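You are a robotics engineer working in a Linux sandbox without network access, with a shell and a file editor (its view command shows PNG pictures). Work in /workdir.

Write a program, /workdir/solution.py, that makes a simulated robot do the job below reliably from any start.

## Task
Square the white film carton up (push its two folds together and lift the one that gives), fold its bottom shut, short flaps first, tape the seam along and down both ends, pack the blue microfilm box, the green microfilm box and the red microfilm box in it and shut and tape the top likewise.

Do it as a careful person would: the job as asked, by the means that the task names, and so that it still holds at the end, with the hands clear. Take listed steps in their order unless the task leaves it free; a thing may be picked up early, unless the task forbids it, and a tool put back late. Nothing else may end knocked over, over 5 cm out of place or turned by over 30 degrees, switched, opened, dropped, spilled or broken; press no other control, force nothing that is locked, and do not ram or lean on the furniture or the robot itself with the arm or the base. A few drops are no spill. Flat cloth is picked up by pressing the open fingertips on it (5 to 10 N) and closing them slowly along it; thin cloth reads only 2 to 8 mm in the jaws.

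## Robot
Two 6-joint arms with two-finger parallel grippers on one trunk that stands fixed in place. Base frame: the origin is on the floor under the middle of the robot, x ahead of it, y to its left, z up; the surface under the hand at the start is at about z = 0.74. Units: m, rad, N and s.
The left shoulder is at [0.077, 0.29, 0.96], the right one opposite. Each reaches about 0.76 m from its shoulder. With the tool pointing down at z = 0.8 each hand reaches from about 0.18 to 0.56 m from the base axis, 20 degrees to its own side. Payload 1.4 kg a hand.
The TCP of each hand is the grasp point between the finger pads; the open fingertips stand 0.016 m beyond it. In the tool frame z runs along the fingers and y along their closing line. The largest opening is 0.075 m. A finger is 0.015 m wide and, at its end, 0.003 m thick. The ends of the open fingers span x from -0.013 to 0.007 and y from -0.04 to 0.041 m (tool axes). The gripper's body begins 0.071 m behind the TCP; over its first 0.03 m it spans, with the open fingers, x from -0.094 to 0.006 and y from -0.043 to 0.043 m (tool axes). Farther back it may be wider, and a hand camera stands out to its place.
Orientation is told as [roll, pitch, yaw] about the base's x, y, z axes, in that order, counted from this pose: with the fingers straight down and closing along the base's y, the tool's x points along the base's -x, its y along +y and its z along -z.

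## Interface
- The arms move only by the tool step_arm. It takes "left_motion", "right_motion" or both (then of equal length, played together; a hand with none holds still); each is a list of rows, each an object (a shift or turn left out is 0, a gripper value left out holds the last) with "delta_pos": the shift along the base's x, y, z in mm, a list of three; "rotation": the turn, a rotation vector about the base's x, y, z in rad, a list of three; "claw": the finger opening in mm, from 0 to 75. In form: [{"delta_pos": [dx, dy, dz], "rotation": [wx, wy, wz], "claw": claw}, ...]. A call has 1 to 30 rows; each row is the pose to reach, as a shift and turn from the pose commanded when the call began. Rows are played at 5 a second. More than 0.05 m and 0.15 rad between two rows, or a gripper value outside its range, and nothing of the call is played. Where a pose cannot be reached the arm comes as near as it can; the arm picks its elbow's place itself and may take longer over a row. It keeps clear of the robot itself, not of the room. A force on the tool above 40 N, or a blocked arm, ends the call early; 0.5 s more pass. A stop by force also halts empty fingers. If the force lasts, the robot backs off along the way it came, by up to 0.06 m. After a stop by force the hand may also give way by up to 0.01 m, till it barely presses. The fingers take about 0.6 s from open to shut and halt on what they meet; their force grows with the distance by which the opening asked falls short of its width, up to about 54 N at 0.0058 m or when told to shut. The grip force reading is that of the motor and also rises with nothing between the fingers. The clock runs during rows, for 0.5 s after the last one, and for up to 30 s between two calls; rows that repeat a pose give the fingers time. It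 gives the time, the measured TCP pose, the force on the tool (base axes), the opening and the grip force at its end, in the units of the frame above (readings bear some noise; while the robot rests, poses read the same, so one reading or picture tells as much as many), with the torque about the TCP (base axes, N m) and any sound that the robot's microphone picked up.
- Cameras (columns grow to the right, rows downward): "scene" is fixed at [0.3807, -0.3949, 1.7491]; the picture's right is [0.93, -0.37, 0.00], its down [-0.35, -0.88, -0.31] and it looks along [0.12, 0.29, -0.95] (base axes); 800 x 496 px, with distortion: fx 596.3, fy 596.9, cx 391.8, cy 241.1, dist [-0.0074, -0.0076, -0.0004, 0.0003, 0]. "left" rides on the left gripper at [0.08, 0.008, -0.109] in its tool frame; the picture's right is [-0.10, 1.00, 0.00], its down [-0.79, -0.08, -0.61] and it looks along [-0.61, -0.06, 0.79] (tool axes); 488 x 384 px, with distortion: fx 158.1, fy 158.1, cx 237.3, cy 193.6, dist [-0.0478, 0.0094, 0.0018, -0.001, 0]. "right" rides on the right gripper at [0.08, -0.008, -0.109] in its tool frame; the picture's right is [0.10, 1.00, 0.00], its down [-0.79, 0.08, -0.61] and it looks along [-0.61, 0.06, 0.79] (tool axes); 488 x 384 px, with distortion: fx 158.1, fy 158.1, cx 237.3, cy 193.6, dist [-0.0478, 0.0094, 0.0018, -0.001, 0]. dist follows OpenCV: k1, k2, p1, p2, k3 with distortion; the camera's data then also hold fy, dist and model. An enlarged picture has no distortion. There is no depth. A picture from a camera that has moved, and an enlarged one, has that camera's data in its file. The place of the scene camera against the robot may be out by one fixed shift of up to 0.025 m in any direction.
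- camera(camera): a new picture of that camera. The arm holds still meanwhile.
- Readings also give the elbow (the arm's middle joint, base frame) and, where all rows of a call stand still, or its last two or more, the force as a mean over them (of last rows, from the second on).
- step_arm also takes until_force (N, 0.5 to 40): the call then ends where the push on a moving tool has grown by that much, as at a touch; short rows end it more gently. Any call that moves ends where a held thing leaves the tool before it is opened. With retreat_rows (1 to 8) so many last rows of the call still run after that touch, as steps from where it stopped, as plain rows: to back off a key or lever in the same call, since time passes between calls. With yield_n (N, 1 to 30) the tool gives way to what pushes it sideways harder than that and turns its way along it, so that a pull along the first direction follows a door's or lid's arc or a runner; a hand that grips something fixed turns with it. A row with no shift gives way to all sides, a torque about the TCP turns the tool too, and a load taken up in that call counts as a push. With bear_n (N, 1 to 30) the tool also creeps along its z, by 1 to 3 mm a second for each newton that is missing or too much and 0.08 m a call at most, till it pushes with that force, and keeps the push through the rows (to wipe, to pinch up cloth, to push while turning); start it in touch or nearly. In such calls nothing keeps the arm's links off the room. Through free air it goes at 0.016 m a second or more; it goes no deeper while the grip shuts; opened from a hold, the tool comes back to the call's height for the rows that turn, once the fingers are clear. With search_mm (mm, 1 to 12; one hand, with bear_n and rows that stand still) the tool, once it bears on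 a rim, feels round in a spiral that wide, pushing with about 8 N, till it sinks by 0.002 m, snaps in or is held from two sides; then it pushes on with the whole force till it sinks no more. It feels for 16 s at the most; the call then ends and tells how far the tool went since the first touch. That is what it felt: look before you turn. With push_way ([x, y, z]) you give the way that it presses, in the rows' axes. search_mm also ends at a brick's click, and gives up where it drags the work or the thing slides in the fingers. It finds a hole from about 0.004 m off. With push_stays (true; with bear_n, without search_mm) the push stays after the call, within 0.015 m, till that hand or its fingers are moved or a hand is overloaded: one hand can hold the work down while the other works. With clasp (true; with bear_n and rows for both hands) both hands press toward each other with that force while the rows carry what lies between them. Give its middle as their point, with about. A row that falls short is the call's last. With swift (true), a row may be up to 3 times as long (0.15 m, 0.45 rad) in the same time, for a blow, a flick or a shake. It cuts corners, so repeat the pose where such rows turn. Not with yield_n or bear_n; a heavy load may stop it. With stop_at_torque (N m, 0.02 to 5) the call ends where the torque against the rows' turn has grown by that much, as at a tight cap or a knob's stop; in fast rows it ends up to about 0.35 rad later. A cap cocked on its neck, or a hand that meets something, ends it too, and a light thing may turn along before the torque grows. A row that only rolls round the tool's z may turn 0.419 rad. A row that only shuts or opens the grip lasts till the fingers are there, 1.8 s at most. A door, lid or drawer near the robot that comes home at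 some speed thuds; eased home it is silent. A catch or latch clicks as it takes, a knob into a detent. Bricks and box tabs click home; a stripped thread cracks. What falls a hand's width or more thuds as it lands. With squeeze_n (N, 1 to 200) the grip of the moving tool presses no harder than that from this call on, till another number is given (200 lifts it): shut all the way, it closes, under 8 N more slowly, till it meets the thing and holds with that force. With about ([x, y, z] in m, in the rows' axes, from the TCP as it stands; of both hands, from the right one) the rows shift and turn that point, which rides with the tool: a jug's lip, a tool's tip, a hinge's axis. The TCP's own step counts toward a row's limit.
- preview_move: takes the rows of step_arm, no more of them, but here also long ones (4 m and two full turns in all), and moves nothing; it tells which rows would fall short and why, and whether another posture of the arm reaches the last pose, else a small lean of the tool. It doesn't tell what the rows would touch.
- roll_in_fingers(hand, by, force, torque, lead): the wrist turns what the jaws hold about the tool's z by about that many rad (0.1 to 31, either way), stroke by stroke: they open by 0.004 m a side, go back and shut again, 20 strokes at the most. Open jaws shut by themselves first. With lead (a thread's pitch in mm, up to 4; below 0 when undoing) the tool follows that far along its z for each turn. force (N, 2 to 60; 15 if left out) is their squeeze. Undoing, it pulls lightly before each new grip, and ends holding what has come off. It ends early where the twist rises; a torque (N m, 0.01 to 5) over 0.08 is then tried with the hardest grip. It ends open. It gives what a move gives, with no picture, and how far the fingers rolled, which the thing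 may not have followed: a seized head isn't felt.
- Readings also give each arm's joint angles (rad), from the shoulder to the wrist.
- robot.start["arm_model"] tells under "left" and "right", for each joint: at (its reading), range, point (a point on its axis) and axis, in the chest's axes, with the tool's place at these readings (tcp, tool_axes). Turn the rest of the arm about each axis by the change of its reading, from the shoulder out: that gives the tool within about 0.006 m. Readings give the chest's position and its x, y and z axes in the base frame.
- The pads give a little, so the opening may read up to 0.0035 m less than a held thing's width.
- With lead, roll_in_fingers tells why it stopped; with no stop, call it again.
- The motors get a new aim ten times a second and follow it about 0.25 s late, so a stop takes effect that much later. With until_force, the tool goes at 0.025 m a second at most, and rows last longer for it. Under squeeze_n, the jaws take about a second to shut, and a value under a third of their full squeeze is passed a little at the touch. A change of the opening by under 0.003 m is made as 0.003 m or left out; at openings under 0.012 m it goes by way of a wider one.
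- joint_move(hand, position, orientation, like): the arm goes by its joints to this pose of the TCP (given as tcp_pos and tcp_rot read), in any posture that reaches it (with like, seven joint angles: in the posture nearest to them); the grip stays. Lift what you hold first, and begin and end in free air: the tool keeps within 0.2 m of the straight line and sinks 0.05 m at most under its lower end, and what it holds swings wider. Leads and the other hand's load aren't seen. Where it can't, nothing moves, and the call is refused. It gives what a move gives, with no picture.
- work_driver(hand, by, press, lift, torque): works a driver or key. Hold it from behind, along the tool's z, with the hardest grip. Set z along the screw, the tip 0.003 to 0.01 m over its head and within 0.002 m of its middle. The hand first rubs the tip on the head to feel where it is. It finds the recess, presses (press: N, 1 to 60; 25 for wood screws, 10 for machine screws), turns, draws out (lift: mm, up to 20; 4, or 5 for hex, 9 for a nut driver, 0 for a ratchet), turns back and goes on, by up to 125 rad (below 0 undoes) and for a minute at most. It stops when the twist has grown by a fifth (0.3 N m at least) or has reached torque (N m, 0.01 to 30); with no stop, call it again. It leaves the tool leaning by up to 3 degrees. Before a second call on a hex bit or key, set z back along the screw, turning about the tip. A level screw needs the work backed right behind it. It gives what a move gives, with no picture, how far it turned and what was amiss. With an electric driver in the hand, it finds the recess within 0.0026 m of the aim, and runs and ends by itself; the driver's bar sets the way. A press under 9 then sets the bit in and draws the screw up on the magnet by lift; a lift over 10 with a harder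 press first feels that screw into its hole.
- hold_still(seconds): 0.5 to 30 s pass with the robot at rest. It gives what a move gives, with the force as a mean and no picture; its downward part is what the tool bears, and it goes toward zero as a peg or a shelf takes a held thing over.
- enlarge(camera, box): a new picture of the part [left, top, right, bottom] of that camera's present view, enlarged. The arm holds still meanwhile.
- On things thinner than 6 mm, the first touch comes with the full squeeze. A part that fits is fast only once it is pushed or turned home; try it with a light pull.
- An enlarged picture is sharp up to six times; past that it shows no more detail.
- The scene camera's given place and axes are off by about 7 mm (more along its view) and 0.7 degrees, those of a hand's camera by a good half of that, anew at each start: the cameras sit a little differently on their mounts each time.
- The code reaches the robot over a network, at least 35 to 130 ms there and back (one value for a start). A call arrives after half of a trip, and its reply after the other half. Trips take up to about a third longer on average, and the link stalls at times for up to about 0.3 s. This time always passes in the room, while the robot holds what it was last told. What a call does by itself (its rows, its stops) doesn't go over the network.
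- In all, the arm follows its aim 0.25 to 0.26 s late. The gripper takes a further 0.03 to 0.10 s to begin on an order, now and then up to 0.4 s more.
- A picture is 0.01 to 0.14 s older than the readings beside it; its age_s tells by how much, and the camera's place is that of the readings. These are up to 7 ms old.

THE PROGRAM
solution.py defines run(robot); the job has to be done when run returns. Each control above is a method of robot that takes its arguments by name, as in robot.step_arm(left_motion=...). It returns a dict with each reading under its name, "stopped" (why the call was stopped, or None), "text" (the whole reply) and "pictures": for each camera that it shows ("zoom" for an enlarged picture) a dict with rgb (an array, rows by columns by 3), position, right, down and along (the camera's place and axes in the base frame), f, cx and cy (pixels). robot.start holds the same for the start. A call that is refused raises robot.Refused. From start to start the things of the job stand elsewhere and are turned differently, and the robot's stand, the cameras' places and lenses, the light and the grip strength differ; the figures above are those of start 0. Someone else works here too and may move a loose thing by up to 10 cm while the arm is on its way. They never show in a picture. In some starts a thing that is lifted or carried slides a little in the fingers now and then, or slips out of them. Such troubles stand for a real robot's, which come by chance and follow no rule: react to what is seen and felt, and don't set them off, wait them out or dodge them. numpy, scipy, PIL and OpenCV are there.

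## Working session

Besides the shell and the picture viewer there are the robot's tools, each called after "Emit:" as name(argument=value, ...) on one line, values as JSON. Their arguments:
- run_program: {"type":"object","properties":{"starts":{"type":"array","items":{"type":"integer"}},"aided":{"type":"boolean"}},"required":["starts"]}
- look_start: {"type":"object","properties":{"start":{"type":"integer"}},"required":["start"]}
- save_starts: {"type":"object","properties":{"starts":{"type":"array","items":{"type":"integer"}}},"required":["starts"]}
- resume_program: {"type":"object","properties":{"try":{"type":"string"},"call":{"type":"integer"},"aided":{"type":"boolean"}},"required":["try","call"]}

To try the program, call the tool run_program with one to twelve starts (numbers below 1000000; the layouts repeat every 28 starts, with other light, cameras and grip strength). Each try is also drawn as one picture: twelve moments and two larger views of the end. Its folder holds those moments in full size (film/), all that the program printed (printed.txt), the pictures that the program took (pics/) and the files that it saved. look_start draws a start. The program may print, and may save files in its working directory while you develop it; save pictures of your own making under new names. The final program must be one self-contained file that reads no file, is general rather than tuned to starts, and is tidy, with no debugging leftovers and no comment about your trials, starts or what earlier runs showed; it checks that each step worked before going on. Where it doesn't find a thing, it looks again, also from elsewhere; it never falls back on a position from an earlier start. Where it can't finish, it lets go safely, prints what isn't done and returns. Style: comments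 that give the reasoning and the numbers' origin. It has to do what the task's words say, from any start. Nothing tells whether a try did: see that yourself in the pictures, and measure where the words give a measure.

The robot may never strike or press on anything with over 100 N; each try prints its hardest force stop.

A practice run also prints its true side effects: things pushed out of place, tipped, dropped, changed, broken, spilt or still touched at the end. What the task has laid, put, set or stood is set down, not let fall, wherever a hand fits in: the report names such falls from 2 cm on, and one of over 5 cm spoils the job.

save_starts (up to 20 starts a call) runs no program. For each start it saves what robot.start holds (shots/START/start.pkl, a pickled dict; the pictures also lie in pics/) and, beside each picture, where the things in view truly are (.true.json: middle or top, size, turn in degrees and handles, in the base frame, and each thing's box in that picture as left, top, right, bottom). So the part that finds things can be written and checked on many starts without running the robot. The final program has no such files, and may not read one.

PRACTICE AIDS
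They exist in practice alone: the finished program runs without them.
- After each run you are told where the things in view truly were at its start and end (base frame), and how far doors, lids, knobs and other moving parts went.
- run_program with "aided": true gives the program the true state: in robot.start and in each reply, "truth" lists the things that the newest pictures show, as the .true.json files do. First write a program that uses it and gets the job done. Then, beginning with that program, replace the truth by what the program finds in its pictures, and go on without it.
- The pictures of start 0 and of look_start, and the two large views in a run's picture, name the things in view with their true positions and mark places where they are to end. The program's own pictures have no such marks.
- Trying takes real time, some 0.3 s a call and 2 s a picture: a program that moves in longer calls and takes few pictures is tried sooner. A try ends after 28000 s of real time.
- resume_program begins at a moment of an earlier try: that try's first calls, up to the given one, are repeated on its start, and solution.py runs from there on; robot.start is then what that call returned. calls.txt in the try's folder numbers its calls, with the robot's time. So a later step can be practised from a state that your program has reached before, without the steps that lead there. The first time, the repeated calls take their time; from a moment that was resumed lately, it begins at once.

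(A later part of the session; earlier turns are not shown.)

```bash
cd /workdir && cat p/30_things.py p/35_view.py
```

```text
# ---------------------------------------------------------------- the things of the job
# Sizes are those of the job's own things, measured once from enlarged pictures.

TABLE = 0.74
LONG, WIDE, CARD = 0.12, 0.085, 0.0035     # half length and width between the inner faces; thickness
WALL, END_WALL, FLAP = 0.058, 0.0545, 0.085    # half heights of the long and short walls; flap length
OPEN, SHUT = (0, 0, 0, 0), (90, 90, 90, 90)    # flap angles: near, left, far, right
BOX = np.array([0.049, 0.02, 0.049])       # half sizes of a microfilm box
COLOURS = ("blue", "green", "red")
FLAT = 2.0                                 # degrees between the walls of the flat carton
JAWS_OPEN = 0.072
FORK = 0.04
STRADDLE = 0.05                            # the opening with which one hand holds both long flaps down


@dataclass
class Carton:
    """The carton at a place on the table: x away from the robot, y along its length to the left.
    Lying, the place is under its lower long wall and the upper flaps face the robot."""
    place: np.ndarray
    standing: bool = False
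    square: float = 90.0                   # angle between a long and a short wall
    upper: tuple = OPEN
    lower: tuple = OPEN

    def middle(self):
        """The frame in the middle of the tube, z toward the upper flaps."""
        if self.standing:
            return self.place @ pose(EZ * (WALL + (FLAP if self.lower == OPEN else CARD)))
        a = rad(self.square)
        return self.place @ pose([0, -WIDE * math.cos(a), WIDE * math.sin(a) + CARD], rot(EY, -np.pi / 2))

    def top(self):
        """The frame in the middle of the opening, at the height of the long flaps' creases."""
        return self.middle() @ pose(EZ * WALL)

    def plates(self):
        """Walls and flaps as boxes: a pose and half sizes each."""
        a, middle, plates = rad(self.square), self.middle(), {}
        across = WIDE * np.array([math.sin(a), -math.cos(a), 0])
        corners = [-across - LONG * EY, -across + LONG * EY, across + LONG * EY, across - LONG * EY]
        for i in range(4):
            p, q = corners[i], corners[(i + 1) % 4]
            along, half, height = unit(q - p), np.linalg.norm(q - p) / 2, (WALL, END_WALL)[i % 2]
            out = np.cross(EZ, along)
            plates["wall %d" % i] = (middle @ pose((p + q + out * CARD) / 2, axes(out, along)),
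                                     [half, height, CARD / 2])
            for end, angles in ((1, self.upper), (-1, self.lower)):
                c, s = math.cos(rad(angles[i])), math.sin(rad(angles[i]))
                way, face = end * EZ * c - out * s, out * c + end * EZ * s
                centre = (p + q + way * FLAP + face * CARD) / 2 + end * EZ * height
                plates["flap %d %d" % (i, end)] = (middle @ pose(centre, axes(face, along)),
                                                   [half, FLAP / 2, CARD / 2])
        return plates


# The tape gun's frame, as it lies: x from the handle to the roller, z up. The tape leaves toward +y.
ROLLER, ROLLER_R = np.array([0.141, -0.05, 0.0]), 0.0125
ROLL, ROLL_R = np.array([0.034, 0.0075, 0.0]), 0.055
HANDLE_Y, GUN_HALF = -0.017, np.array([0.154, 0.063, 0.029])
HANDLE = (pose([-0.092, HANDLE_Y, 0]), (0.0615, 0.011, 0.015))
GUN_BALLS = np.array([(x, HANDLE_Y, 0, 0.016) for x in np.linspace(-0.14, -0.03, 6)]
                     + [(*(ROLL + 0.03 * rot(EZ, a)[:, 0]), 0.029) for a in np.arange(8) * np.pi / 4]
                     + [(x, y, z, 0.0125) for x, y in ((0.141, -0.05), (0.137, -0.03), (0.11, -0.028))
                        for z in (-0.016, 0.016)])
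BOX_BALLS = np.array([(x, 0, z, 0.02) for x in np.linspace(-0.032, 0.032, 3) for z in np.linspace(-0.029, 0.029, 3)])


@dataclass(frozen=True)
class Kind:
    """What is needed to find, grip and carry a loose thing."""
    title: str
    hand: str
    lookouts: list                         # where that hand looks for it; None is the scene camera
    blocks: list                           # its shape as an obstacle
    balls: np.ndarray                      # and as a load
    width: float                           # in the jaws
    squeeze: float
    weight: float
    middle: tuple = (0, 0, 0)


KINDS = {colour: Kind(colour + " box", "left", [None, (0.36, 0.22, 1.0), (0.42, 0.04, 1.02), (0.4, 0.4, 1.0)],
                      [(np.eye(4), BOX)], BOX_BALLS, 0.04, 20, 1.5) for colour in COLOURS}
KINDS["gun"] = Kind("tape gun", "right", [(0.42, -0.5, 0.96), (0.32, -0.42, 1.0), (0.42, -0.6, 0.96), None],
                    [(pose([0.066, 0, 0]), (0.088, *GUN_HALF[1:])), HANDLE], GUN_BALLS, 0.022, 200, 4.3, (0.02, 0, 0))


def leaning(side, lean, pitch=0.0, turn=0.0):
    """Fingers down and closing along x, the wrist leaning toward the side's end (+1 left) and back toward
    the robot by pitch, all turned about the vertical. The camera is on the left. Angles in degrees."""
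    down = [0, -side * math.sin(rad(lean)), -math.cos(rad(lean))]
    return rot(EZ, rad(turn)) @ rot(EY, -rad(pitch)) @ axes(down, EY)


def on_flap(out, crease, angle, r):
    """A point on a flap's outer face, r from its crease, with the flap's direction and outward normal."""
    c, s = math.cos(rad(angle)), math.sin(rad(angle))
    way, face = EZ * c - out * s, out * c + EZ * s
    return crease + way * r + face * CARD, way, face


def fork(side, angle):
    """Jaws open by FORK astride a short flap, with the pad of the outer finger on it."""
    point, _, _ = on_flap(side * EY, side * EY * LONG - EZ * CARD, angle, 0.062)
    lean = np.interp(angle, [0, 55], [0, 18])
    return tip_pose(point, rot(EX, -side * rad(lean)) @ rot(EY, -rad(43)) @ DOWN, TIP + side * EY * FORK / 2)


def creaser(side, angle):
    """Shut fingertips on the middle of a short flap. The left hand has its slanted side toward the flap,
    so it must lean farther to stay clear of it."""
    point, _, face = on_flap(side * EY, side * EY * LONG - EZ * CARD, angle, 0.06)
    lean = np.interp(angle, [0, 105], [58, 34] if side > 0 else [42, 20])
    return tip_pose(point + 0.0015 * face, leaning(side, lean, 15 if side > 0 else 25))


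def presser(height):
    """The right gripper with its slanted side level, which is long enough to lie on both short flaps."""
    z = rot(EZ, rad(2)) @ rot(EX, -rad(49.5)) @ EY
    return tip_pose([-0.034, 0.066, height], axes(z, EZ), (-0.006, 0, 0.016))


def flap_grip(side):
    """Jaws on the left or right short flap, in the frame of the carton's middle. So high up, the arms only
    reach with their wrists well back."""
    return pose([-0.012, side * (LONG + CARD / 2), END_WALL + FLAP - 0.01], rot(EY, -rad(43)) @ DOWN)


def edge_grip(slant, bend=0.0):
    """The left jaws on the free edge of the far long flap, in the frame of the carton's middle. They point
    to the right, slant degrees from square to that edge, and bend the flap outward."""
    R = axes(-EZ * math.cos(rad(slant)) - EY * math.sin(rad(slant)), -EZ)
    return pose([WIDE + CARD / 2, 0.02, WALL + FLAP - 0.014], rot(EY, rad(bend)) @ R)


def long_grip(side, angle):
    """The left jaws round the left edge of the far (+1) or near long flap. They point nearly along its
    crease, so that folding it is mostly a roll of the wrist."""
    point, way, face = on_flap(side * EX, side * EX * WIDE, angle, 0.052)
    slant = rad(70 if side > 0 else 80)
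    return pose(point - face * CARD / 2 + EY * 0.103, axes(-way * math.cos(slant) - EY * math.sin(slant), -way))


def anchor(angle, lift=0.0):
    """The right fingertips on the far flap, as upright as the wrist allows, so that their pads bite."""
    point, _, face = on_flap(EX, EX * WIDE, angle, 0.055)
    return tip_pose(point + face * lift - EY * 0.075, leaning(-1, 11, 10))


def holder(angle, lift=0.0):
    """The left hand, open by STRADDLE, with its near fingertip on the near flap. When that is shut, the
    other fingertip is on the far flap."""
    point, _, face = on_flap(-EX, -EX * WIDE, angle, WIDE - 0.018)
    R = leaning(1, 36, np.interp(angle, [0, 90], [15, 0]), 22)
    return tip_pose(point + face * lift + EY * 0.078, R, TIP - np.sign(R[0, 1]) * EY * (STRADDLE / 2 + 0.001))


def steadier(lift=0.0):
    """The shut left fingertips on the lid. Of all poses this keeps the left arm farthest above the right
    one, while that leads the gun down the left end wall."""
    heading = rot(EZ, rad(-42))
    R = axes(heading @ rot(EY, -rad(32)) @ -EZ, -heading[:, 0]) @ rot(EZ, rad(-26))
    return tip_pose([-0.018, 0.062, CARD + lift], R)


def clasp(side, slant, turn):
    """A shut hand's tips at the origin, on an end wall; a slant of 90 degrees is square to it. Only the
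    pads bite, and they only touch within 30 degrees of that. The hand is rolled by turn, top away."""
    z = rot(EY, rad(25)) @ [math.cos(rad(slant)), -side * math.sin(rad(slant)), 0]
    return tip_pose(np.zeros(3), axes(z, -side * EY) @ rot(EZ, -side * rad(turn)), (0.005, 0, 0.016))


def gun_grip(flip, x, lean=0):
    """The tool in the gun's frame, from above on the handle; flip 1 has the camera toward the roller.
    With a lean the wrist stays back toward the handle's end."""
    return backed(pose([x, HANDLE_Y, 0], rot(EY, -rad(lean)) @ axes(-EZ, flip * EX)), -0.008)


def box_grip(flip, x=0.0, lean=0, tilt=0, depth=0.014):
    """The tool in a box's frame (x along it, z up), on its two large faces and depth below its top."""
    return pose([x, 0, BOX[2] - depth], rot(EX, rad(tilt)) @ rot(EY, -rad(lean)) @ axes(-EZ, flip * EX))


def gun_at(y, z, lean):
    """The gun's pose with its roller over the seam, the handle leaning to the left by lean degrees."""
    return tip_pose([0, y, z], axes(-EX, -rot(EX, -rad(lean)) @ EZ), ROLLER)


# ---------------------------------------------------------------- pictures

CORNERS = np.array([(x, y, z) for x in (-1, 1) for y in (-1, 1) for z in (-1, 1)], float)


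def block(T, half):
    return app(T, CORNERS * half)


def drum(middle, radius, half):
    return np.array([middle + radius * rot(EZ, a)[:, 0] + z * EZ
                     for a in np.arange(20) * np.pi / 10 for z in (-half, half)])


def placed(parts):
    return lambda T: [app(T, part) for part in parts]


def grown(mask, pixels):
    """A mask made larger by so many pixels, or smaller if below zero."""
    disc = cv2.getStructuringElement(cv2.MORPH_ELLIPSE, (2 * abs(pixels) + 1,) * 2)
    return (cv2.dilate if pixels > 0 else cv2.erode)(mask.astype(np.uint8), disc) > 0


def patches(mask, least):
    """The pixels of each connected patch of at least that many, the largest first."""
    _, labels, stats, _ = cv2.connectedComponentsWithStats(mask.astype(np.uint8))
    area = stats[1:, cv2.CC_STAT_AREA]
    return [np.argwhere(labels == i + 1)[:, ::-1] for i in np.argsort(-area) if area[i] >= least]


class View:
    """A picture freed of its distortion and sorted into colours.

    Colours are told by two log ratios, blue to red and green to both, which shade does not change. They
    are counted from the table's, which takes out the camera's cast. On that scale card and labels lie at
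    (-0.45, 0), the boxes at (0.6, 0), (-0.2, 0.5) and (-1.6, -0.5), and tape at (-1.65, 0.1); the limits
    below lie about halfway between."""

    def __init__(self, picture, fix, bare):
        """bare(view) gives pixels that should mostly show the bare table."""
        self.K = np.array([[picture["f"], 0, picture["cx"]], [0, picture.get("fy", picture["f"]), picture["cy"]],
                           [0, 0, 1]])
        self.T = fix @ pose(picture["position"], axes(picture["along"], picture["right"]))
        rgb = cv2.undistort(picture["rgb"], self.K, np.array(picture.get("dist", np.zeros(5)), float))
        rgb = cv2.GaussianBlur(rgb.astype(np.float32), (0, 0), 0.7)
        self.light = rgb.max(2)
        self.edges = cv2.Canny(rgb[..., 0].astype(np.uint8), 30, 60, L2gradient=True) > 0
        self.shape = self.light.shape
        self.x, self.y, _ = self.on_level(np.dstack(np.indices(self.shape)[::-1]), TABLE).transpose(2, 0, 1)
        red, green, blue = np.log(rgb + 6).transpose(2, 0, 1)
        values = np.dstack([blue - red, green - (red + blue) / 2, self.light])
        sample = values[bare(self) & (self.light > 50)]
        if len(sample) < 300:
            raise Failed("the table is not in view")
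        sample = sample[np.abs(sample[:, 0] - np.percentile(sample[:, 0], 75)) < 0.2]      # the bluer part
        u, v, light = (values - np.median(sample, 0) * [1, 1, 0]).transpose(2, 0, 1)
        light /= np.median(sample[:, 2])
        lit, plain = light > 0.22, np.abs(v) < 0.14
        self.blueness = u
        self.colour = {"table": lit & plain & (u > -0.23) & (u < 0.3),
                       "white": (light > 0.42) & plain & (u < -0.23) & (u > -0.9),
                       "blue": lit & plain & (u > 0.36),
                       "green": lit & (v > 0.24) & (u > -0.8),
                       "red": lit & (v < -0.22) & (u < -0.7),
                       "orange": lit & (v > -0.2) & (u < -1.0)}
        # The floor is as pale as card and the furniture as brown as tape, so only the table's outline counts.
        near = (self.x > 0.1) & (self.x < 1.2) & (np.abs(self.y) < 1.1)
        found = patches(grown(self.colour["table"] & near, -2), 100)
        if not found:
            raise Failed("the table is not in view")
        self.outline = cv2.convexHull(np.vstack([p for p in found if len(p) > len(found[0]) / 30]))[:, 0]
        self.open = self.fill(self.outline)

    def fill(self, pixels):
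        return cv2.fillConvexPoly(np.zeros(self.shape, np.uint8), cv2.convexHull(pixels), 1) > 0

    def px(self, points):
        c = (np.asarray(points, float) - self.T[:3, 3]) @ self.T[:3, :3]
        return c[..., :2] / np.maximum(c[..., 2:], 0.01) * self.K[[0, 1], [0, 1]] + self.K[:2, 2]

    def on_level(self, pixels, z):
        """Where the rays through these pixels come down to the height z."""
        flat = (np.asarray(pixels, float) - self.K[:2, 2]) / self.K[[0, 1], [0, 1]]
        rays = flat @ self.T[:3, :2].T + self.T[:3, 2]
        return self.T[:3, 3] + rays * (z - self.T[2, 3]) / np.minimum(rays[..., 2:], -1e-3)

    def cover(self, parts):
        """The pixels that these convex parts fill."""
        mask = np.zeros(self.shape, np.uint8)
        for part in parts:
            corners = np.rint(16 * np.clip(self.px(part), -2000, 2000)).astype(np.int32)
            cv2.fillConvexPoly(mask, cv2.convexHull(corners), 1, shift=4)
        return mask.view(bool)

    def cover_balls(self, balls, extra):
        mask = np.zeros(self.shape, np.uint8)
        depth = (balls[:, :3] - self.T[:3, 3]) @ self.T[:3, 2]
        for (u, v), radius, d in zip(self.px(balls[:, :3]), balls[:, 3], depth):
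            if d > 0.05:
                cv2.circle(mask, (int(u), int(v)), int((radius + extra) * self.K[0, 0] / d), 1, -1)
        return mask.view(bool)

    def votes(self, wanted, hidden=False, doubtful=False):
        """+1 where a pixel speaks for a thing of the wanted colours, -1 where the table shows, else 0."""
        plus = np.any([self.colour[name] for name in wanted], axis=0) & self.open & np.logical_not(doubtful)
        return (plus.astype(np.float32) - self.colour["table"]) * np.logical_not(hidden)

    def total(self, votes, parts):
        corners = [np.clip(self.px(part), -2000, 2000) for part in parts]
        every = np.vstack(corners)
        low = np.maximum(every.min(0), 0).astype(int)
        high = np.maximum(every.max(0) + 2, 0).astype(int)
        votes = votes[low[1]:high[1], low[0]:high[0]]
        if not votes.size:
            return 0.0
        mask = np.zeros(votes.shape, np.uint8)
        for c in corners:
            cv2.fillConvexPoly(mask, cv2.convexHull(np.rint(16 * (c - low)).astype(np.int32)), 1, shift=4)
        return cv2.mean(votes, mask)[0] * cv2.countNonZero(mask)

    def area(self, part):
        return cv2.contourArea(cv2.convexHull(self.px(part).astype(np.float32))) + 1

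    def match(self, votes, parts):
        """Shares of the parts' outline where the picture bears it out, and where it speaks against it."""
        inside = self.cover(parts)
        width = max(2, int(math.sqrt(inside.sum()) / 30))
        rim, ring = grown(inside, -width) & ~grown(inside, -2 * width), grown(inside, 2 * width) & ~grown(inside, width)
        if rim.sum() < 20 or ring.sum() < 20:
            return 0.0, 1.0
        return (min((votes[rim] > 0).mean(), (votes[ring] < 0).mean()),
                (votes[rim] < 0).mean() + (votes[ring] > 0).mean())


def climb(score, start, steps, rounds=5):
    """The best score near start and where it is, in steps that are halved from round to round. Each step
    from start costs a few pixels' worth, so that what the picture can't tell stays as it was."""
    start, steps = np.array(start, float), np.array(steps, float)
    best, value = start, score(start)
    moves = [s * e for e in np.diag(steps) for s in (-1, 1)]
    moves += [a + b for a in moves[:2] for b in moves[2:4]]
    for halving in range(rounds):
        better = True
        while better:
            better = False
            for move in moves:
                trial = best + move / 2 ** halving
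                result = score(trial) - 3 * np.linalg.norm((trial - start) / steps)
                if result > value:
                    best, value, better = trial, result, True
    return value, best


def xy_yaw(T):
    return np.array([T[0, 3], T[1, 3], yaw_of(T)])


def fit_pose(view, terms, guesses, rounds=5):
    """The pose on a level, starting from each of the guesses, at which the parts of all terms (pairs of
    votes and a function giving the parts for a pose) gather the most votes."""
    z = guesses[0][2, 3]

    def score(p):
        T = flat_pose(*p, z)
        return sum(view.total(votes, parts(T)) for votes, parts in terms)

    rough = max((climb(score, xy_yaw(T), (0.016, 0.016, 0.16), 2) for T in guesses), key=lambda r: r[0])[1]
    return flat_pose(*climb(score, rough, (0.008, 0.008, 0.08), rounds)[1], z)


def find_tips(view, empty, T):
    """The pixel at which the shut fingertips of a tool, read to be at T, truly show; None if unsure.
    Fingers are what is no longer blue over the table, or far darker than any shadow over card."""
    wedge = app(T, [(x, s * half, z) for z, slant, half in ((0.016, -0.0035, 0.002), (0, -0.019, 0.004))
                    for x in (slant, 0.007) for s in (-1, 1)])
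    tip = view.px(app(T, TIP))
    along = unit(tip - view.px(T[:3, 3]))
    mm = view.K[0, 0] / np.linalg.norm(app(T, TIP) - view.T[:3, 3]) / 1000

    def end(pixels):
        reach = pixels @ along
        middle = pixels[reach > reach.max() - 5 * mm].mean(0)
        return middle + along * (reach.max() - middle @ along)

    blue, card = grown(empty.colour["table"], -1), empty.colour["white"] & empty.open
    fingers = blue & (view.blueness < empty.blueness - 0.12) | card & (view.light < 0.62 * empty.light)
    # The camera may be out by 25 + 7 mm, and by 0.7 degrees at a metre.
    near = cv2.circle(np.zeros(view.shape, np.uint8), tip.astype(int), int(75 * mm), 1, -1) > 0
    found = patches(grown(grown(fingers & near, 1), -1), 150 * mm * mm)
    if not found:
        return None
    point = end(found[0])
    ahead = cv2.circle(np.zeros(view.shape, np.uint8), point.astype(int), int(8 * mm), 1, -1) > 0
    if (near & (blue | card))[ahead].mean() < 0.9:
        return None
    return tip + point - end(np.argwhere(view.cover([wedge]))[:, ::-1]) + 0.5 * along
```

```bash
cd /workdir && cat p/37_fit.py p/40_eyes.py
```

```text
# ---------------------------------------------------------------- calibration

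# How far each unknown may be out: the scene camera's place and axes, the flat carton's place, and for
# each arm the zeros of its joints and its camera's place and axes. These are the maker's figures.
SPREADS = np.r_[[0.015] * 3, [rad(0.5)] * 3, 0.1, 0.1, 0.3,
                np.tile(np.r_[rad([1.5, 1, 1, 2.5, 2.5, 3]), [0.003] * 3, [rad(0.3)] * 3], 2)]
SHEET = np.array([WALL + FLAP, LONG + WIDE + 0.002, 0.011])        # the flat carton: half sizes and thickness


def nudge(p):
    return pose(p[:3], cv2.Rodrigues(p[3:])[0])


class Sightings:
    """Pictures of the flat carton's outline from all three cameras, and of the fingertips from the scene
    camera, in many postures. Together they tell the errors of the cameras and of the joints' readings."""

    def __init__(self, arms, scene, place):
        self.arms, self.scene, self.sheet = arms, scene, place @ pose([0, -WIDE, SHEET[2]])
        self.outlines, self.tips = [], []
        self.add_outline(scene, None)

    def add_outline(self, view, posture):
        """posture is None for the scene camera, else the hand, its joint angles and its tool's pose."""
        card = grown(grown(view.colour["white"], -3), 4)
        pixels = np.argwhere(view.edges & card & ~grown(card, -4) & grown(view.colour["table"], 7))[:, ::-1]
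        rays = np.c_[(pixels - view.K[:2, 2]) / view.K[[0, 1], [0, 1]], np.ones(len(pixels))]
        rays = rays[np.abs(self.off_outline(view.T, rays, self.sheet)) < (0.25 if posture else 0.01)]
        self.outlines.append((posture, view.T, view.K[0, 0], rays[::len(rays) // 250 + 1]))

    @staticmethod
    def off_outline(eye, rays, sheet):
        """By what angle each ray passes outside the carton's outline; large for rays that come in flat."""
        eye = inv(sheet) @ eye
        rays = rays @ eye[:3, :3].T
        way = rays * eye[2, 3] / np.maximum(-rays[:, 2:], 0.01)
        points, length = eye[:2, 3] + way[:, :2], np.linalg.norm(way, axis=1)
        beyond = np.abs(points) - SHEET[:2]
        beyond[:, 0] += CARD * (points[:, 1] > LONG - WIDE)        # the short flaps end a little sooner
        across = np.where(beyond[:, 0] > beyond[:, 1], way[:, 0], way[:, 1])
        return np.where(length < 2.5 * eye[2, 3], beyond.max(1) * eye[2, 3] / np.hypot(across, eye[2, 3]) / length, 1.0)

    def unpack(self, x):
        """The scene camera's correction, the carton's top, and each arm's zeros and camera correction."""
        p = x * SPREADS
        return (self.scene.T @ nudge(p[:6]) @ inv(self.scene.T), self.sheet @ flat_pose(*p[6:9]),
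                dict(zip(HANDS, (p[9:15], p[21:27]))), dict(zip(HANDS, (nudge(p[15:21]), nudge(p[27:33])))))

    def misfits(self, x):
        """In pixels: one array for each picture of the outline, and one for the fingertips."""
        fix, sheet, zeros, mounts = self.unpack(x)

        def tool(hand, q, T):
            return self.arms[hand].fk(q + zeros[hand]) @ inv(self.arms[hand].fk(q)) @ T

        outlines = [f * self.off_outline(tool(*at) @ mounts[at[0]] @ inv(at[2]) @ eye if at else fix @ eye, rays, sheet)
                    for at, eye, f, rays in self.outlines]
        return outlines, np.array([self.scene.px(app(inv(fix) @ tool(*at), TIP)) - pixel for at, pixel in self.tips])

    def solve(self):
        """The fingertips alone give the start; then stray edges are shut out in rounds. An outline has much
        the same error all along a side, so its pixels count little each."""
        x = np.zeros(len(SPREADS))
        for gate in (0.01, 20, 10, 5, 2.5):
            used = [np.abs(misfit) < gate for misfit in self.misfits(x)[0]]
            used[0][:] = True

            def weighed(x):
                outlines, tips = self.misfits(x)
                rims = np.concatenate([misfit[use] for misfit, use in zip(outlines, used)])
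                soft = max(gate / 3, 0.8)
                return np.r_[0.3 * soft * np.arcsinh(rims / soft), 1.5 * np.arcsinh(tips.ravel() / 1.5), x]

            x = least_squares(weighed, x, max_nfev=8).x
        return x


# ---------------------------------------------------------------- finding things

LABEL = block(pose(EZ * BOX[2]), (0.042, 0.0135, 0))
GUN_PARTS = [drum(ROLL, ROLL_R, 0.024), block(*HANDLE)]
LEAFLET = {"sheet": (pose([-0.02, 0, 0.1325], rot(EY, rad(30))), (0.002, 0.21, 0.153)),
           "foot": (pose([0, 0, 0.001]), (0.0965, 0.21, 0.001))}
WORK_AREA = np.array([(x, y, TABLE + 0.03) for x in np.linspace(0.25, 0.65, 5) for y in np.linspace(-0.5, 0.35, 8)])
HAND_EYE, HAND_SIGHT = (0.08, 0, -0.109), (-0.61, 0, 0.79)     # a hand's camera in the tool frame
LEAFLET_PARTS = [block(*plate) for plate in LEAFLET.values()]


def carton_parts(carton):
    return [block(*plate) for plate in carton.plates().values()]


def turned(x, y, z, count, period):
    return [flat_pose(x, y, period * k / count, z) for k in range(count)]


def spot_box(view, colour, level=TABLE):
    """The pose of the upright box of this colour, or None. It has a white label on its top and on each
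    large face. Glare can take the colour out of the top, so the labels count most."""
    def labels(T):
        facing = np.sign(np.dot(view.T[:3, 3] - T[:3, 3], T[:3, 1]))
        return [app(T, LABEL), block(T @ pose([0, facing * BOX[1], 0.008]), (0.041, 0, 0.026))]

    own, white = view.colour[colour], view.colour["white"]
    _, numbers, stats, _ = cv2.connectedComponentsWithStats(white.astype(np.uint8), connectivity=4)
    best, found = 0.25, None
    for patch in patches(grown(grown(own, 4), -4), 40)[:3]:
        spots = [view.on_level(patch.mean(0), level + height)[:2] for height in (BOX[2], 2 * BOX[2])]
        if not (0.1 < spots[0][0] < 0.9 and -0.3 < spots[0][1] < 0.8):      # farther right lies the red gun
            continue
        # A label is white amid the colour, or a small patch of white beside it; carton and floor are large.
        guesses = [T for spot in spots for T in turned(*spot, level + BOX[2], 6, np.pi)]
        hull, size = view.fill(patch), view.area(block(guesses[0], BOX))
        label = white & (hull | (stats[numbers, cv2.CC_STAT_AREA] < size) & grown(hull, int(size ** 0.5 / 2)))
        body = (1.5 * own - 0.5 * view.colour["table"] - 0.3 * white).astype(np.float32)
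        T = fit_pose(view, [(body, placed([block(np.eye(4), BOX)])),
                            (np.where(label, 1.5, -1.0).astype(np.float32) - body, labels)], guesses, 4)
        top, whole = view.cover([app(T, LABEL)]), view.cover([block(T, BOX)])
        if top.sum() > 50 and grown(whole, 3)[patch[:, 1], patch[:, 0]].mean() > 0.7:
            quality = white[top].mean() - white[grown(top, 3) & ~grown(top, 1)].mean()
            quality *= min(1.0, own[whole].mean() / 0.15)
            if quality > best:
                best, found = quality, T
    return found


def spot_gun(view):
    """The pose of the tape gun lying on its side, by its orange roll and red handle, or None."""
    votes = view.votes(["orange", "red"])
    best, found = 0.3, None
    for patch in patches(grown((votes > 0) & view.colour["orange"], 2), 300)[:3]:
        hub = view.on_level(cv2.convexHull(patch)[:, 0], TABLE + 0.04).mean(0)
        guesses = [T @ pose(-ROLL) for T in turned(*hub[:2], TABLE + GUN_HALF[2], 16, 2 * np.pi)]
        T = fit_pose(view, [(votes, placed(GUN_PARTS[:1])), (2 * votes, placed(GUN_PARTS[1:]))], guesses, 4)
        quality = min(view.total(votes, [part]) / view.area(part) for part in (app(T, p) for p in GUN_PARTS))
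        if quality > best:
            best, found = quality, T
    return found


def spot(view, name, near=None):
    """The pose of a loose thing, or None. A box is the same turned round, so it is told as near to `near`."""
    if name == "gun":
        return spot_gun(view)
    T = spot_box(view, name)
    if T is not None and near is not None and np.dot(T[:3, 0], near[:3, 0]) < 0:
        return T @ flat_pose(0, 0, np.pi)
    return T


def sight_gaps(eye, points, balls):
    """By how much the line of sight from each point to the eye passes the nearest ball."""
    way = (eye - points) / np.linalg.norm(eye - points, axis=1, keepdims=True)
    d = balls[None, :, :3] - points[:, None]
    along = np.maximum((d * way[:, None]).sum(2, keepdims=True), 0)
    return (np.linalg.norm(d - along * way[:, None], axis=2) - balls[:, 3]).min(1)


class Eyes(Hands):
    """Where the things are, and the looking that keeps this up to date."""

    def __init__(self, robot):
        super().__init__(robot)
        self.eye = np.array(robot.start["pictures"]["scene"]["position"])
        # From each camera's given pose to its true one; for a hand's camera in the tool frame.
        self.fix = {camera: np.eye(4) for camera in ("scene", *HANDS)}
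        self.front = self.left_edge = 0.38     # till measured: what the table covers in any case
        self.calibrated = False
        self.carton = self.leaflet = None
        self.loose = {}                    # poses of the gun and of the boxes, by colour, while on the table

    def things(self):
        """Everything known to be on the table, as boxes."""
        things = {"%s %d" % (name, i): (T @ at, half) for name, T in self.loose.items()
                  for i, (at, half) in enumerate(KINDS[name].blocks)}
        if self.leaflet is not None:
            things.update({"leaflet " + name: (self.leaflet @ T, half) for name, (T, half) in LEAFLET.items()})
        if self.carton is not None:
            things.update({"carton " + name: plate for name, plate in self.carton.plates().items()})
        return things

    def obstacles(self):
        fixed = {"table": (pose([0.7, 0, TABLE - 0.05]), (0.54, 1, 0.05)),
                 "stand": (pose([0, 0, TABLE - 0.05]), (0.2, 0.7, 0.05)),
                 "shoulders": (pose([0, 0, 0.8]), (0.145, 0.7, 0.045)),      # as far as the robot keeps clear of them
                 "trunk": (pose([-0.1, 0, 1.0]), (0.1, 0.1, 0.8))}
        if not self.calibrated:            # nothing is well located yet: keep above the boxes' height and near
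            fixed["unknown"] = (pose([0.7, 0, TABLE]), (0.54, 1, 2 * BOX[2] + 0.005))
            fixed["beyond"] = (pose([0.85, 0, TABLE]), (0.25, 1, 0.3))
        return {**fixed, **self.things()}

    def arm_balls(self):
        return np.vstack([self.arm[h].balls(self.joints(h), self.shape(h)) for h in HANDS])

    def view(self, camera="scene"):
        picture = self.robot.camera(camera=camera)["pictures"][camera]
        fix = self.fix[camera] if camera == "scene" else self.at(camera) @ self.fix[camera] @ inv(self.read(camera))
        return View(picture, fix, self.bare)

    def bare(self, view):
        on_table = (view.x > self.front + 0.02) & (view.x < 0.85) & (view.y < self.left_edge - 0.02) & (view.y > -0.7)
        return on_table & ~view.cover([block(*box) for box in self.things().values()])

    def carton_votes(self, view):
        """Votes for card, leaving out the arms and the other things. The arms' white covers are wider than
        the balls that stand for them, so white near an arm doesn't count."""
        others = view.cover([block(*box) for name, box in self.things().items() if not name.startswith("carton")])
        arms = self.arm_balls()
        return view.votes(["white", "orange"], grown(others, 3) | view.cover_balls(arms, 0.008), grown(others, 12)
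                          | view.cover_balls(arms[arms[:, 3] >= 0.04], 0.04) | view.cover_balls(arms, 0.018))

    def step_aside(self, points=WORK_AREA, hands=HANDS):
        """Swing each of these arms to where it hides the fewest of the points from the scene camera."""
        for hand in hands:
            def hiding(q):
                return (sight_gaps(self.eye, points, self.arm[hand].balls(q, self.shape(hand))) < 0.025).mean()

            places = [pose(self.arm[hand].point[0] * [1, 1, 0], rot(EZ, SIDE[hand] * rad(heading)))
                      @ pose([0.22, 0, 1.02], DOWN) for heading in (45, 70, 100)]
            shares = [hiding(self.arm[hand].ik(T)) for T in places]
            if hiding(self.joints(hand)) > min(shares) + 0.05:
                self.travel(hand, places[int(np.argmin(shares))])

    def postures(self, hand, empty, count=8):
        """Postures as unlike each other as can be, in which the scene camera sees the fingertips against
        a plain background, and the hand's camera looks down on as much of the carton's outline as it can."""
        plain = cv2.blur((empty.colour["table"] | empty.colour["white"] & empty.open).astype(np.float32), (41, 41))
        outline = app(self.carton.place @ pose(-WIDE * EY), [p * SHEET for p in np.mgrid[-1:2, -1:2, :1].T[0].reshape(-1, 3)])
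        arm, room, body, dice, found = self.arm[hand], self.room(), gripper_balls(0.0), np.random.default_rng(0), []
        for _ in range(4000):
            tip = dice.uniform([0.3, -0.15, 0.88], [0.56, 0.35, 1.0]) * [1, SIDE[hand], 1]
            heading, lean, roll = rad(dice.uniform([-120, 15, -180], [120, 85, 180]))
            T = tip_pose(tip, rot(EZ, heading) @ rot(EY, -lean) @ DOWN @ rot(EZ, roll))
            u, v = np.clip(empty.px(tip), 0, np.array(empty.shape[::-1]) - 1).astype(int)
            if plain[v, u] < 0.95 or abs(np.dot(unit(tip - self.eye), T[:3, 2])) > 0.77 or arm.slack(T) < 0.1:
                continue
            balls = arm.balls(arm.ik(T), body)
            hiding = arm.balls(arm.ik(T), body[body[:, 2] < -0.04])
            if room.gaps(balls).min() > 0.025 and sight_gaps(self.eye, tip[None], hiding)[0] > 0.025:
                rays = outline - app(T, HAND_EYE)
                rays /= np.linalg.norm(rays, axis=1, keepdims=True)
                seen = (rays @ T[:3, :3] @ HAND_SIGHT > 0.64) & (rays[:, 2] < -0.45)
                found.append((seen.sum(), arm.ik(T)))
        found = [q for _, q in sorted(found, key=lambda item: -item[0])[:max(3 * count, len(found) // 3)]]
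        chosen = found[:1]
        while 0 < len(chosen) < min(count, len(found)):
            chosen.append(max(found, key=lambda q: np.linalg.norm((q - chosen) * [2, 1.5, 1.5, 1, 1, 0.7], axis=1).min()))
        return [arm.fk(q) for q in sorted(chosen, key=lambda q: q[5])]

    def calibrate(self):
        """The joints' zeros are out by up to some degrees, which puts the fingertips as much as 15 mm from
        where they are read, and the scene camera is out by up to 30 mm. So these are measured first."""
        self.step_aside()
        self.read_table(self.view())
        empty = self.find_carton()
        sightings = Sightings(self.model, empty, self.carton.place)
        for hand in HANDS:
            for T in self.postures(hand, empty):
                self.travel(hand, T, 0.0)
                self.wait(0.5)
                posture = hand, self.joints(hand), self.read(hand)
                pixel = find_tips(self.view(), empty, self.read(hand))
                if pixel is not None:
                    sightings.tips.append((posture, pixel))
                with suppress(Failed):
                    sightings.add_outline(self.view(hand), posture)
            self.step_aside(hands=[hand])
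        self.check_carton()
        if len(sightings.tips) < 5:
            raise Failed("the scene camera does not show the fingertips")
        solution = sightings.solve()
        dev_calibration(self, sightings, solution)  #D
        if np.median(np.linalg.norm(sightings.misfits(solution)[1], axis=1)) > 3:
            raise Failed("the cameras do not agree on where the fingertips are")
        self.fix["scene"], _, zeros, mounts = sightings.unpack(solution)
        for hand in HANDS:
            self.fix[hand] = mounts[hand]
            self.set_zeros(hand, zeros[hand])
        self.calibrated = True

    def read_table(self, view):
        """The table's edges, the flat carton and the leaflet: the near and the far one of two pale patches."""
        self.carton = self.leaflet = None
        outline = view.on_level(view.outline, TABLE)
        self.front, self.left_edge = min(outline[:, 0].min(), 0.38), max(outline[:, 1].max(), 0.38)
        votes = self.carton_votes(view)
        pale = [view.on_level(patch, TABLE)[:, :2] for patch in patches(grown(grown(votes > 0, 2), -7), 2500)]
        pale.sort(key=lambda patch: patch[:, 0].mean())
        if not pale:
            raise Failed("the carton is not in view")
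        if len(pale) > 1:
            far = np.vstack(pale[1:])
            guesses = [flat_pose(far[:, 0].min() + 0.1, np.median(far[:, 1]) + dy, 0, TABLE) for dy in (-0.08, 0, 0.08)]
            near = view.cover([np.c_[pale[0], np.full(len(pale[0]), TABLE)]])
            self.leaflet = fit_pose(view, [(votes * ~grown(near, 10), placed(LEAFLET_PARTS))], guesses)
        # Flat, the carton reaches from its lower long wall to the right, so its middle lies WIDE to that side.
        middle, (width, height), angle = cv2.minAreaRect(pale[0].astype(np.float32))
        yaw = wrap(rad(angle + 90 * (width > height)), np.pi)
        self.carton = Carton(flat_pose(*middle, yaw, TABLE) @ pose(EY * WIDE), square=FLAT)

    def fit_carton(self, view, shapes, wide=False):
        """Of these cartons, the one that fits the picture best when shifted and turned on the table."""
        votes = self.carton_votes(view)
        fitted = []
        for carton in shapes:
            parts = carton_parts(replace(carton, place=np.eye(4)))
            guesses = [carton.place @ flat_pose(0, 0, turn) for turn in ((0, -0.3, 0.3) if wide else (0,))]
            fitted.append(replace(carton, place=fit_pose(view, [(votes, placed(parts))], guesses)))
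        best = max(fitted, key=lambda carton: view.total(votes, carton_parts(carton)))
        return best, view.match(votes, carton_parts(best))

    def find_carton(self, *shapes, hands=HANDS):
        """Take a clear look at the carton, which has its known shape or one of those given."""
        shapes = shapes or [self.carton]
        for points in (np.vstack(carton_parts(shapes[0])), WORK_AREA):
            self.step_aside(points, hands)
            view = self.view()
            carton, (borne_out, gainsaid) = self.fit_carton(view, shapes, True)
            log("    carton", xy_yaw(carton.place), carton.square, carton.standing, round(borne_out, 2), round(gainsaid, 2))  #D
            if borne_out > 0.3 and gainsaid < 0.25:
                self.carton = carton
                return view
        raise Failed("the carton is not seen as it should be")

    def check_carton(self):
        """With the hands about to touch it, make sure that nobody has moved the carton meanwhile."""
        view = self.view()
        votes, fitted = self.carton_votes(view), self.fit_carton(view, [self.carton])[0]
        gain = view.total(votes, carton_parts(fitted)) - view.total(votes, carton_parts(self.carton))
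        shift, turn = apart(fitted.place, self.carton.place)
        log("    check", round(shift, 3), round(turn, 3), round(gain))  #D
        if (shift > 0.012 or turn > rad(4)) and gain > 600:      # pixels: 0.17 m of outline, 10 mm out
            raise Failed("the carton has moved")

    def find(self, name):
        """Look for a loose thing: a box with the scene camera first, then from above with a hand's. The
        gun lies where the scene picture ends."""
        hand = KINDS[name].hand
        self.loose.pop(name, None)
        for place in KINDS[name].lookouts:
            if place is None:
                self.step_aside()
            else:
                R = rot(EZ, SIDE[hand] * rad(20)) @ rot(EY, -rad(15)) @ axes(-EZ, -SIDE[hand] * EY)
                self.travel(hand, pose(place, R), JAWS_OPEN)
            T = spot(self.view(hand if place else "scene"), name)
            if T is not None:
                self.loose[name] = T
                return
        raise Failed("the %s is not to be seen" % KINDS[name].title)

    def check_boxes(self, view):
        """Follow boxes that have been moved: those where the table now shows in their place."""
        for colour in COLOURS:
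            if colour in self.loose:
                inside = grown(view.cover([block(self.loose[colour], BOX)]), -3)
                if (view.colour["table"] & inside).sum() > 0.3 * inside.sum():
                    self.find(colour)
```

```bash
cd /workdir && cat p/50_carry.py p/55_tape.py d/run.py mk.py; cat lg.sh sm.sh
```

```text
# ---------------------------------------------------------------- taking and setting down

HOVER = 0.065                              # from here the hand's camera shows the whole thing between the fingers
# Grips in the order of preference. Far things are only reached with a leaning or tilted hand.
GUN_GRIPS = [gun_grip(-1, x, lean) for lean in (0, 15, 30, 45) for x in (-0.07, -0.1)]
TAPING_GRIP = gun_grip(1, -0.05)           # near the roll, so that the roller's lever on the wrist is short
# For packing, the hand is straight and set toward the camera's side, which must pass outside the near flap.
PACKING_GRIPS = [box_grip(flip, 0.018 * flip, 0, tilt) for tilt in (0, 12, -12) for flip in (1, -1)]
BOX_GRIPS = [box_grip(flip, x, lean, tilt, 0.02) for tilt in (0, 10, -10, 20, -20, 30, -30, 40, -40)
             for lean in (0, 20, -20, 40, -40, 60, -60) for x in (0, -0.022, 0.022) for flip in (1, -1)]


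def settled(grip):
    """Jaws that shut askew on a light thing turn it square to them."""
    return pose(grip[:3, 3], axes(grip[:3, 2] * [1, 0, 1], grip[:3, 0]))


class Carrier(Eyes):
    """Takes loose things and sets them down."""

    def __init__(self, robot):
        super().__init__(robot)
        self.held = {}                     # hand: name, grip and where the thing was taken from

    def fits(self, name, T, grip, room, least=0.012):
        """Whether the open hand can come down to this grip on the thing at T, and lift it."""
        poses = [T @ grip, backed(T @ grip, HOVER), raised(T @ grip, 0.03)]
        return self.clearance(KINDS[name].hand, poses, gripper_balls(JAWS_OPEN), room, 0.08) > least

    def take(self, name, choose):
        """Grip a thing as choose(pose) says and lift it a little. The hand's camera has the last word on
        where it is, as it may have been moved while the arm was on its way."""
        kind = KINDS[name]
        hand = kind.hand
        for _ in range(6):
            if name not in self.loose:
                self.find(name)
            before = self.loose[name]
            grip = choose(before)
            self.travel(hand, backed(before @ grip, HOVER), JAWS_OPEN, margin=0.02)
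            seen = spot(self.view(hand), name, before)
            log("    take", name, xy_yaw(before), seen is not None and xy_yaw(seen))  #D
            if seen is None:
                del self.loose[name]
                continue
            self.loose[name] = seen
            shift, turn = apart(before, seen)
            if shift > 0.035 or turn > rad(20) or self.arm[hand].slack(seen @ grip) < 0.02:
                continue
            T = self.loose[name] = between(before, seen, 0.9 if name == "gun" else 0.6)
            self.move(hand, [backed(T @ grip, HOVER - 0.015), T @ grip], step=0.012, turn=0.06, rest=1)
            self.jaws(hand, 0.0, squeeze_n=kind.squeeze)
            self.wait(0.5)
            log("    width", self.width(hand))  #D
            if not -0.006 < self.width(hand) - kind.width < 0.016:
                self.jaws(hand, JAWS_OPEN)
                self.move(hand, backed(T @ grip, HOVER), step=0.02)
                continue
            self.held[hand] = name, settled(grip), self.loose.pop(name)
            self.carry(hand, settled(grip), kind.balls, kind.weight, kind.middle)
            self.move(hand, self.pushing(hand, raised(T @ grip, 0.03)), step=0.01, rest=2)
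            self.check_grip(hand)
            return
        raise Failed("the %s could not be gripped" % kind.title)

    def check_grip(self, hand):
        kind = KINDS[self.held[hand][0]]
        if self.width(hand) < kind.width - 0.008:
            raise Failed("the %s has slipped out of the fingers" % kind.title)

    def set_down(self, hand, T):
        """Stand what the hand holds at T. It aims 3 mm low, so that the thing rests before the jaws open."""
        name, grip, _ = self.held[hand]
        self.travel(hand, raised(T @ grip, 0.03), margin=0.02, step=0.03)
        self.check_grip(hand)
        self.move(hand, self.pushing(hand, raised(T @ grip, -0.003)), step=0.008, rest=2)
        self.release(hand)
        self.move(hand, T @ grip, JAWS_OPEN, rest=3)
        self.loose[name] = T
        self.move(hand, backed(T @ grip, HOVER), step=0.02)

    def release(self, hand):
        del self.held[hand]
        self.carry(hand)

    def shift(self, name, grips, places, then=lambda: None):
        """Move a thing to the first of these places to which one of the grips can bring it."""
        chosen = []

        def choose(T):
            room = self.room([name])
            chosen[:] = self.plan_shift(name, T, grips, places, room) or self.plan_shift(name, T, grips, places, room, 0.003)
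            if not chosen:
                raise Failed("no grip reaches the " + KINDS[name].title)
            return chosen[0]

        self.take(name, choose)
        then()
        self.set_down(KINDS[name].hand, chosen[1])

    def plan_shift(self, name, T, grips, places, room, least=0.012):
        for grip in grips:
            if self.fits(name, T, grip, room, least):
                for place in places:
                    if self.fits(name, place, settled(grip), room, least):
                        return grip, place
        return ()

    def free_at(self, name, T, room, gap):
        balls = KINDS[name].balls
        return room.gaps(np.c_[app(T, balls[:, :3]), balls[:, 3]]).min() > gap


# ---------------------------------------------------------------- taping

ROLLER_FORCE = 6                           # N; the tape takes from about 3 N on
IN_HAND = app(inv(TAPING_GRIP), ROLLER)
# The tape is heard to come off the roll once every 20 mm: that makes 3 times for a tail and 12 for the seam.
TAIL, SEAM = 3, 12


class Taper:
    """Leads the gun's roller over the shut carton. Points are y, z and the gun's lean, in the frame of the
    carton's top; `out` is the normal of a face. At the end of its long lever the roller is up to 20 mm
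    from where it is read, so the faces are felt for, and the way along them is counted by ear."""

    def __init__(self, hands, top):
        self.hands, self.top = hands, top
        self.offset = np.zeros(3)      # where the roller is read, less where it truly is
        self.rips = 0

    def tool(self, point, shift=0.0):
        return self.top @ moved(gun_at(*point), self.offset + shift) @ TAPING_GRIP

    def aim(self, point, out=EZ, lift=0.0, force=0.0):
        return self.hands.pushing("right", self.tool(point, out * lift), -force * self.top[:3, :3] @ out, IN_HAND)

    def height(self, point, out):
        """How far the roller stands off the face, as that is thought to lie."""
        return np.dot(out, app(inv(self.top) @ self.hands.at("right"), IN_HAND) - self.offset - (0, *point[:2]))

    def lead(self, *aims):
        self.hands.move("right", list(aims), step=0.005, turn=0.05, rest=1)
        self.hands.check_grip("right")
        if "snap" in self.hands.heard and self.rips < TAIL:        # it had caught on the other seam's tail
            self.rips = 0
        self.rips += "rip" in self.hands.heard
        log("      roller", (1e3 * (app(inv(self.top) @ self.hands.at("right"), IN_HAND) - self.offset)).round(), (1e3 * self.offset).round(), self.hands.heard, dev_roller(self) if self.hands.heard else "")  #D

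    def feel(self, point, out, aside=np.zeros(3), start=0.016):
        """Come down on a face, at `aside` from the point, till the roller stays behind its aim. In free
        air it trails by 4 mm at most."""
        for lift in np.arange(start, -0.035, -0.005):
            self.lead(self.hands.pushing("right", self.tool(point, aside + out * lift)))
            height = self.height(point, out) - np.dot(out, aside)
            if height > lift + 0.007:
                self.offset += out * height
                log("    felt", dev_roller(self))  #D
                return
        raise Failed("the roller does not meet the carton")

    def press(self, point, out):
        """Roll on to a point. False if the roller has gone over an edge."""
        self.lead(self.aim(point, out, 0, ROLLER_FORCE))
        if self.height(point, out) < -0.006 and abs(point[0]) > 0.08 and point[1] > -0.025:
            return False
        self.offset += out * self.height(point, out)
        return True

    def lay(self, points, out, total):
        """Roll through the points, less than 20 mm apart, till the tape has been heard so often in all.
        Returns the point reached."""
        k = last = spare = 0
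        shifts = [0.012, -0.024, 0.034, -0.044]
        while k < len(points) and self.rips < total + spare:
            before = self.rips
            if not self.press(points[k], out):
                if k > 1 or not shifts:
                    break
                # It has slipped off backward, so it is set down again a little farther on.
                self.lead(self.aim(points[0], out, 0.012))
                self.offset += 0.007 * unit([0, *np.subtract(points[1], points[0])[:2]])
                self.lead(self.aim(points[0], out, 0.012), self.aim(points[0], out))
                k, shifts = -1, shifts[:-1]
            elif self.rips > before:
                last = k
            elif math.dist(points[k][:2], points[last][:2]) > 0.038:
                if not shifts:
                    break
                # The tape only takes within 13 mm of the seam: go back, and try to one side, then the other.
                self.lead(self.aim(points[k], out), self.aim(points[k], out, 0.012))
                self.offset[0] += shifts.pop(0)
                self.lead(self.aim(points[last], out, 0.012), self.aim(points[last], out))
                k, spare = last - 1, spare + (last > 0)        # there it may be heard a second time
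            k += 1
        if self.rips < total:
            raise Failed("the tape has not taken all along")
        self.rips = total
        return points[min(max(k, 1), len(points)) - 1]
def truth_line(robot):
    T = robot.truth; o = ''
    if 'carton' in T:
        t = T['carton']; o += 'C %s yaw %s tilt %s' % (t['centre'], t['yaw'], t['tilt'])
        o += ''.join(' %s=%.0f' % (n.split()[1][:2] + n.split()[2][0], t['now']) for n, t in sorted(T.items()) if 'now' in t and abs(t['now']) > 2.5 and n not in ('carton back wall', 'carton right wall'))
    for n, t in T.items():
        if 'box' in n or 'gun' in n: o += ' | %s %s %.0f%s' % (n[0] if 'box' in n else 'G', t['centre'], t['yaw'], ' TILT %s' % t['tilt'] if t['tilt'] else '')
    return o
def run(robot):
    first = 0
    resumed = robot.start['time_s'] > 1
    if resumed:
        rec = pickle.loads(zlib.decompress(base64.b64decode(RESUME[min(RESUME, key=lambda t: abs(t - robot.start['time_s']))]))); first = rec['step']
        robot.start = {**rec['start'], **robot.start, 'pictures': rec['start']['pictures']}
    robot = Spy(robot); job = Job(robot); robot.job = job
    start = {k: v for k, v in robot.start.items() if k not in ('pictures', 'text', 'truth')}
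    start['pictures'] = {'scene': {'position': robot.start['pictures']['scene']['position']}}
    if resumed: restore(job, rec['snapshot'])
    first = OPT.get('first', first)
    exec(OPT.get('pre', ''))
    f = open('steps.pkl', 'wb')
    for k, (name, step) in enumerate(job.steps()):
        if k < first or k > OPT.get('until', 99): continue
        pickle.dump(dict(step=k, name=name, t=robot.t, snapshot=job.snapshot(), start=start), f); f.flush()
        robot.tag = name; log('== %d %s t=%.0f cpu=%.0f' % (k, name, robot.t, _time.process_time()))
        try:
            ok = job.attempt(name, step) if OPT.get('retry') else (step(), True)[1]
        except Exception:
            log(traceback.format_exc()); ok = False; builtins.print('FAIL', k, name, traceback.format_exc().splitlines()[-1])
        log('   ', truth_line(robot))
        if not ok:
            for c in ('scene', 'left', 'right'): robot.camera(camera=c)
            break
    else:
        k = OPT.get('until', 98) + 1
        pickle.dump(dict(step=k, name='next', t=robot.t, snapshot=job.snapshot(), start=start), f); f.flush()
        builtins.print('ok t=%.0f' % robot.t)
# usage: mk.py [final] [files...]   dev build unless 'final'; RES="run step" resumes
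import sys,glob,os,pickle,base64,zlib,py_compile
a=sys.argv[1:]; os.chdir('/workdir')
src=''.join(open(f).read() for f in sorted(glob.glob('p/*.py')))
if a[:1]==['final']:
    src=''.join(l for l in src.splitlines(True) if not l.rstrip().endswith('#D'))
else:
    src+=open('d/spy.py').read()
    res={}
    for item in filter(None,os.environ.get('RES','').split(';')):
        r,k=item.split(); d=glob.glob('runs/%s*'%r)[0]
        S=[]
        try:
            f=open(d+'/steps.pkl','rb')
            while 1: S.append(pickle.load(f))
        except (EOFError,OSError): pass
        if k[0]=='t':
            f=open(d+'/calls.pkl','rb'); C=[]
            try:
                while 1: C.append(pickle.load(f))
            except EOFError: pass
            for c in C: tt=c['t']=c['reply'].get('time_s') or tt
            c=min((c for c in C if c['belief']),key=lambda c:abs(c['t']-float(k[1:])))
            s=dict(step=-1,name=c['tag'],t=c['t'],snapshot=c['belief'],start=pickle.load(open(d+'/start.pk','rb')))
        else: s=[s for s in S if s['step']==int(k)][0]
        calls=[l.split() for l in open(d+'/calls.txt')]
        n,t=max((int(c[0]),float(c[1])) for c in calls if c[0].isdigit() and float(c[1])<=s['t']+0.051 and c[3] in('step_arm','hold_still'))
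        print('resume',os.path.basename(d),'call',n,s['name'],s['t'],t); res[t]=base64.b64encode(zlib.compress(pickle.dumps(s)))
    src+='\nRESUME = %r\nOPT = %s\n'%(res,os.environ.get('OPT','{}'))
    src+=''.join(open(f).read() for f in a or ['d/run.py'])
open('solution.py','w').write(src); py_compile.compile('solution.py',doraise=True)
# usage: lg.sh [run-prefix] [from-pattern]
if [ -z "$1" ]; then p=$(ls -d /workdir/runs/* | tail -1 | cut -d_ -f1); else p=/workdir/runs/$1; fi
for d in $p*; do echo "##### $(basename $d)"; if [ -n "$2" ]; then sed -n "/$2/,\$p" $d/log.txt; else cat $d/log.txt; fi | grep -v '^  File\|^    [a-z]*\.[a-z_]*(\|\^\^\|~~\|Traceback\|^    raise\|^    ok = \|^$' | cut -c1-260; done
# summary of runs: sm.sh from-number
for d in /workdir/runs/*; do n=$(basename $d | cut -d_ -f1); if [ $n -ge $1 ] && [ $n -le ${2:-999} ]; then echo "##### $(basename $d) $(grep '^==' $d/log.txt | tail -1)"; grep -B0 'TROUBLE\|STOP\|Failed\|Error\|thud\|of reach' $d/log.txt | grep -v '^    raise' | cut -c1-200 | head -${N:-12}; fi; done
```

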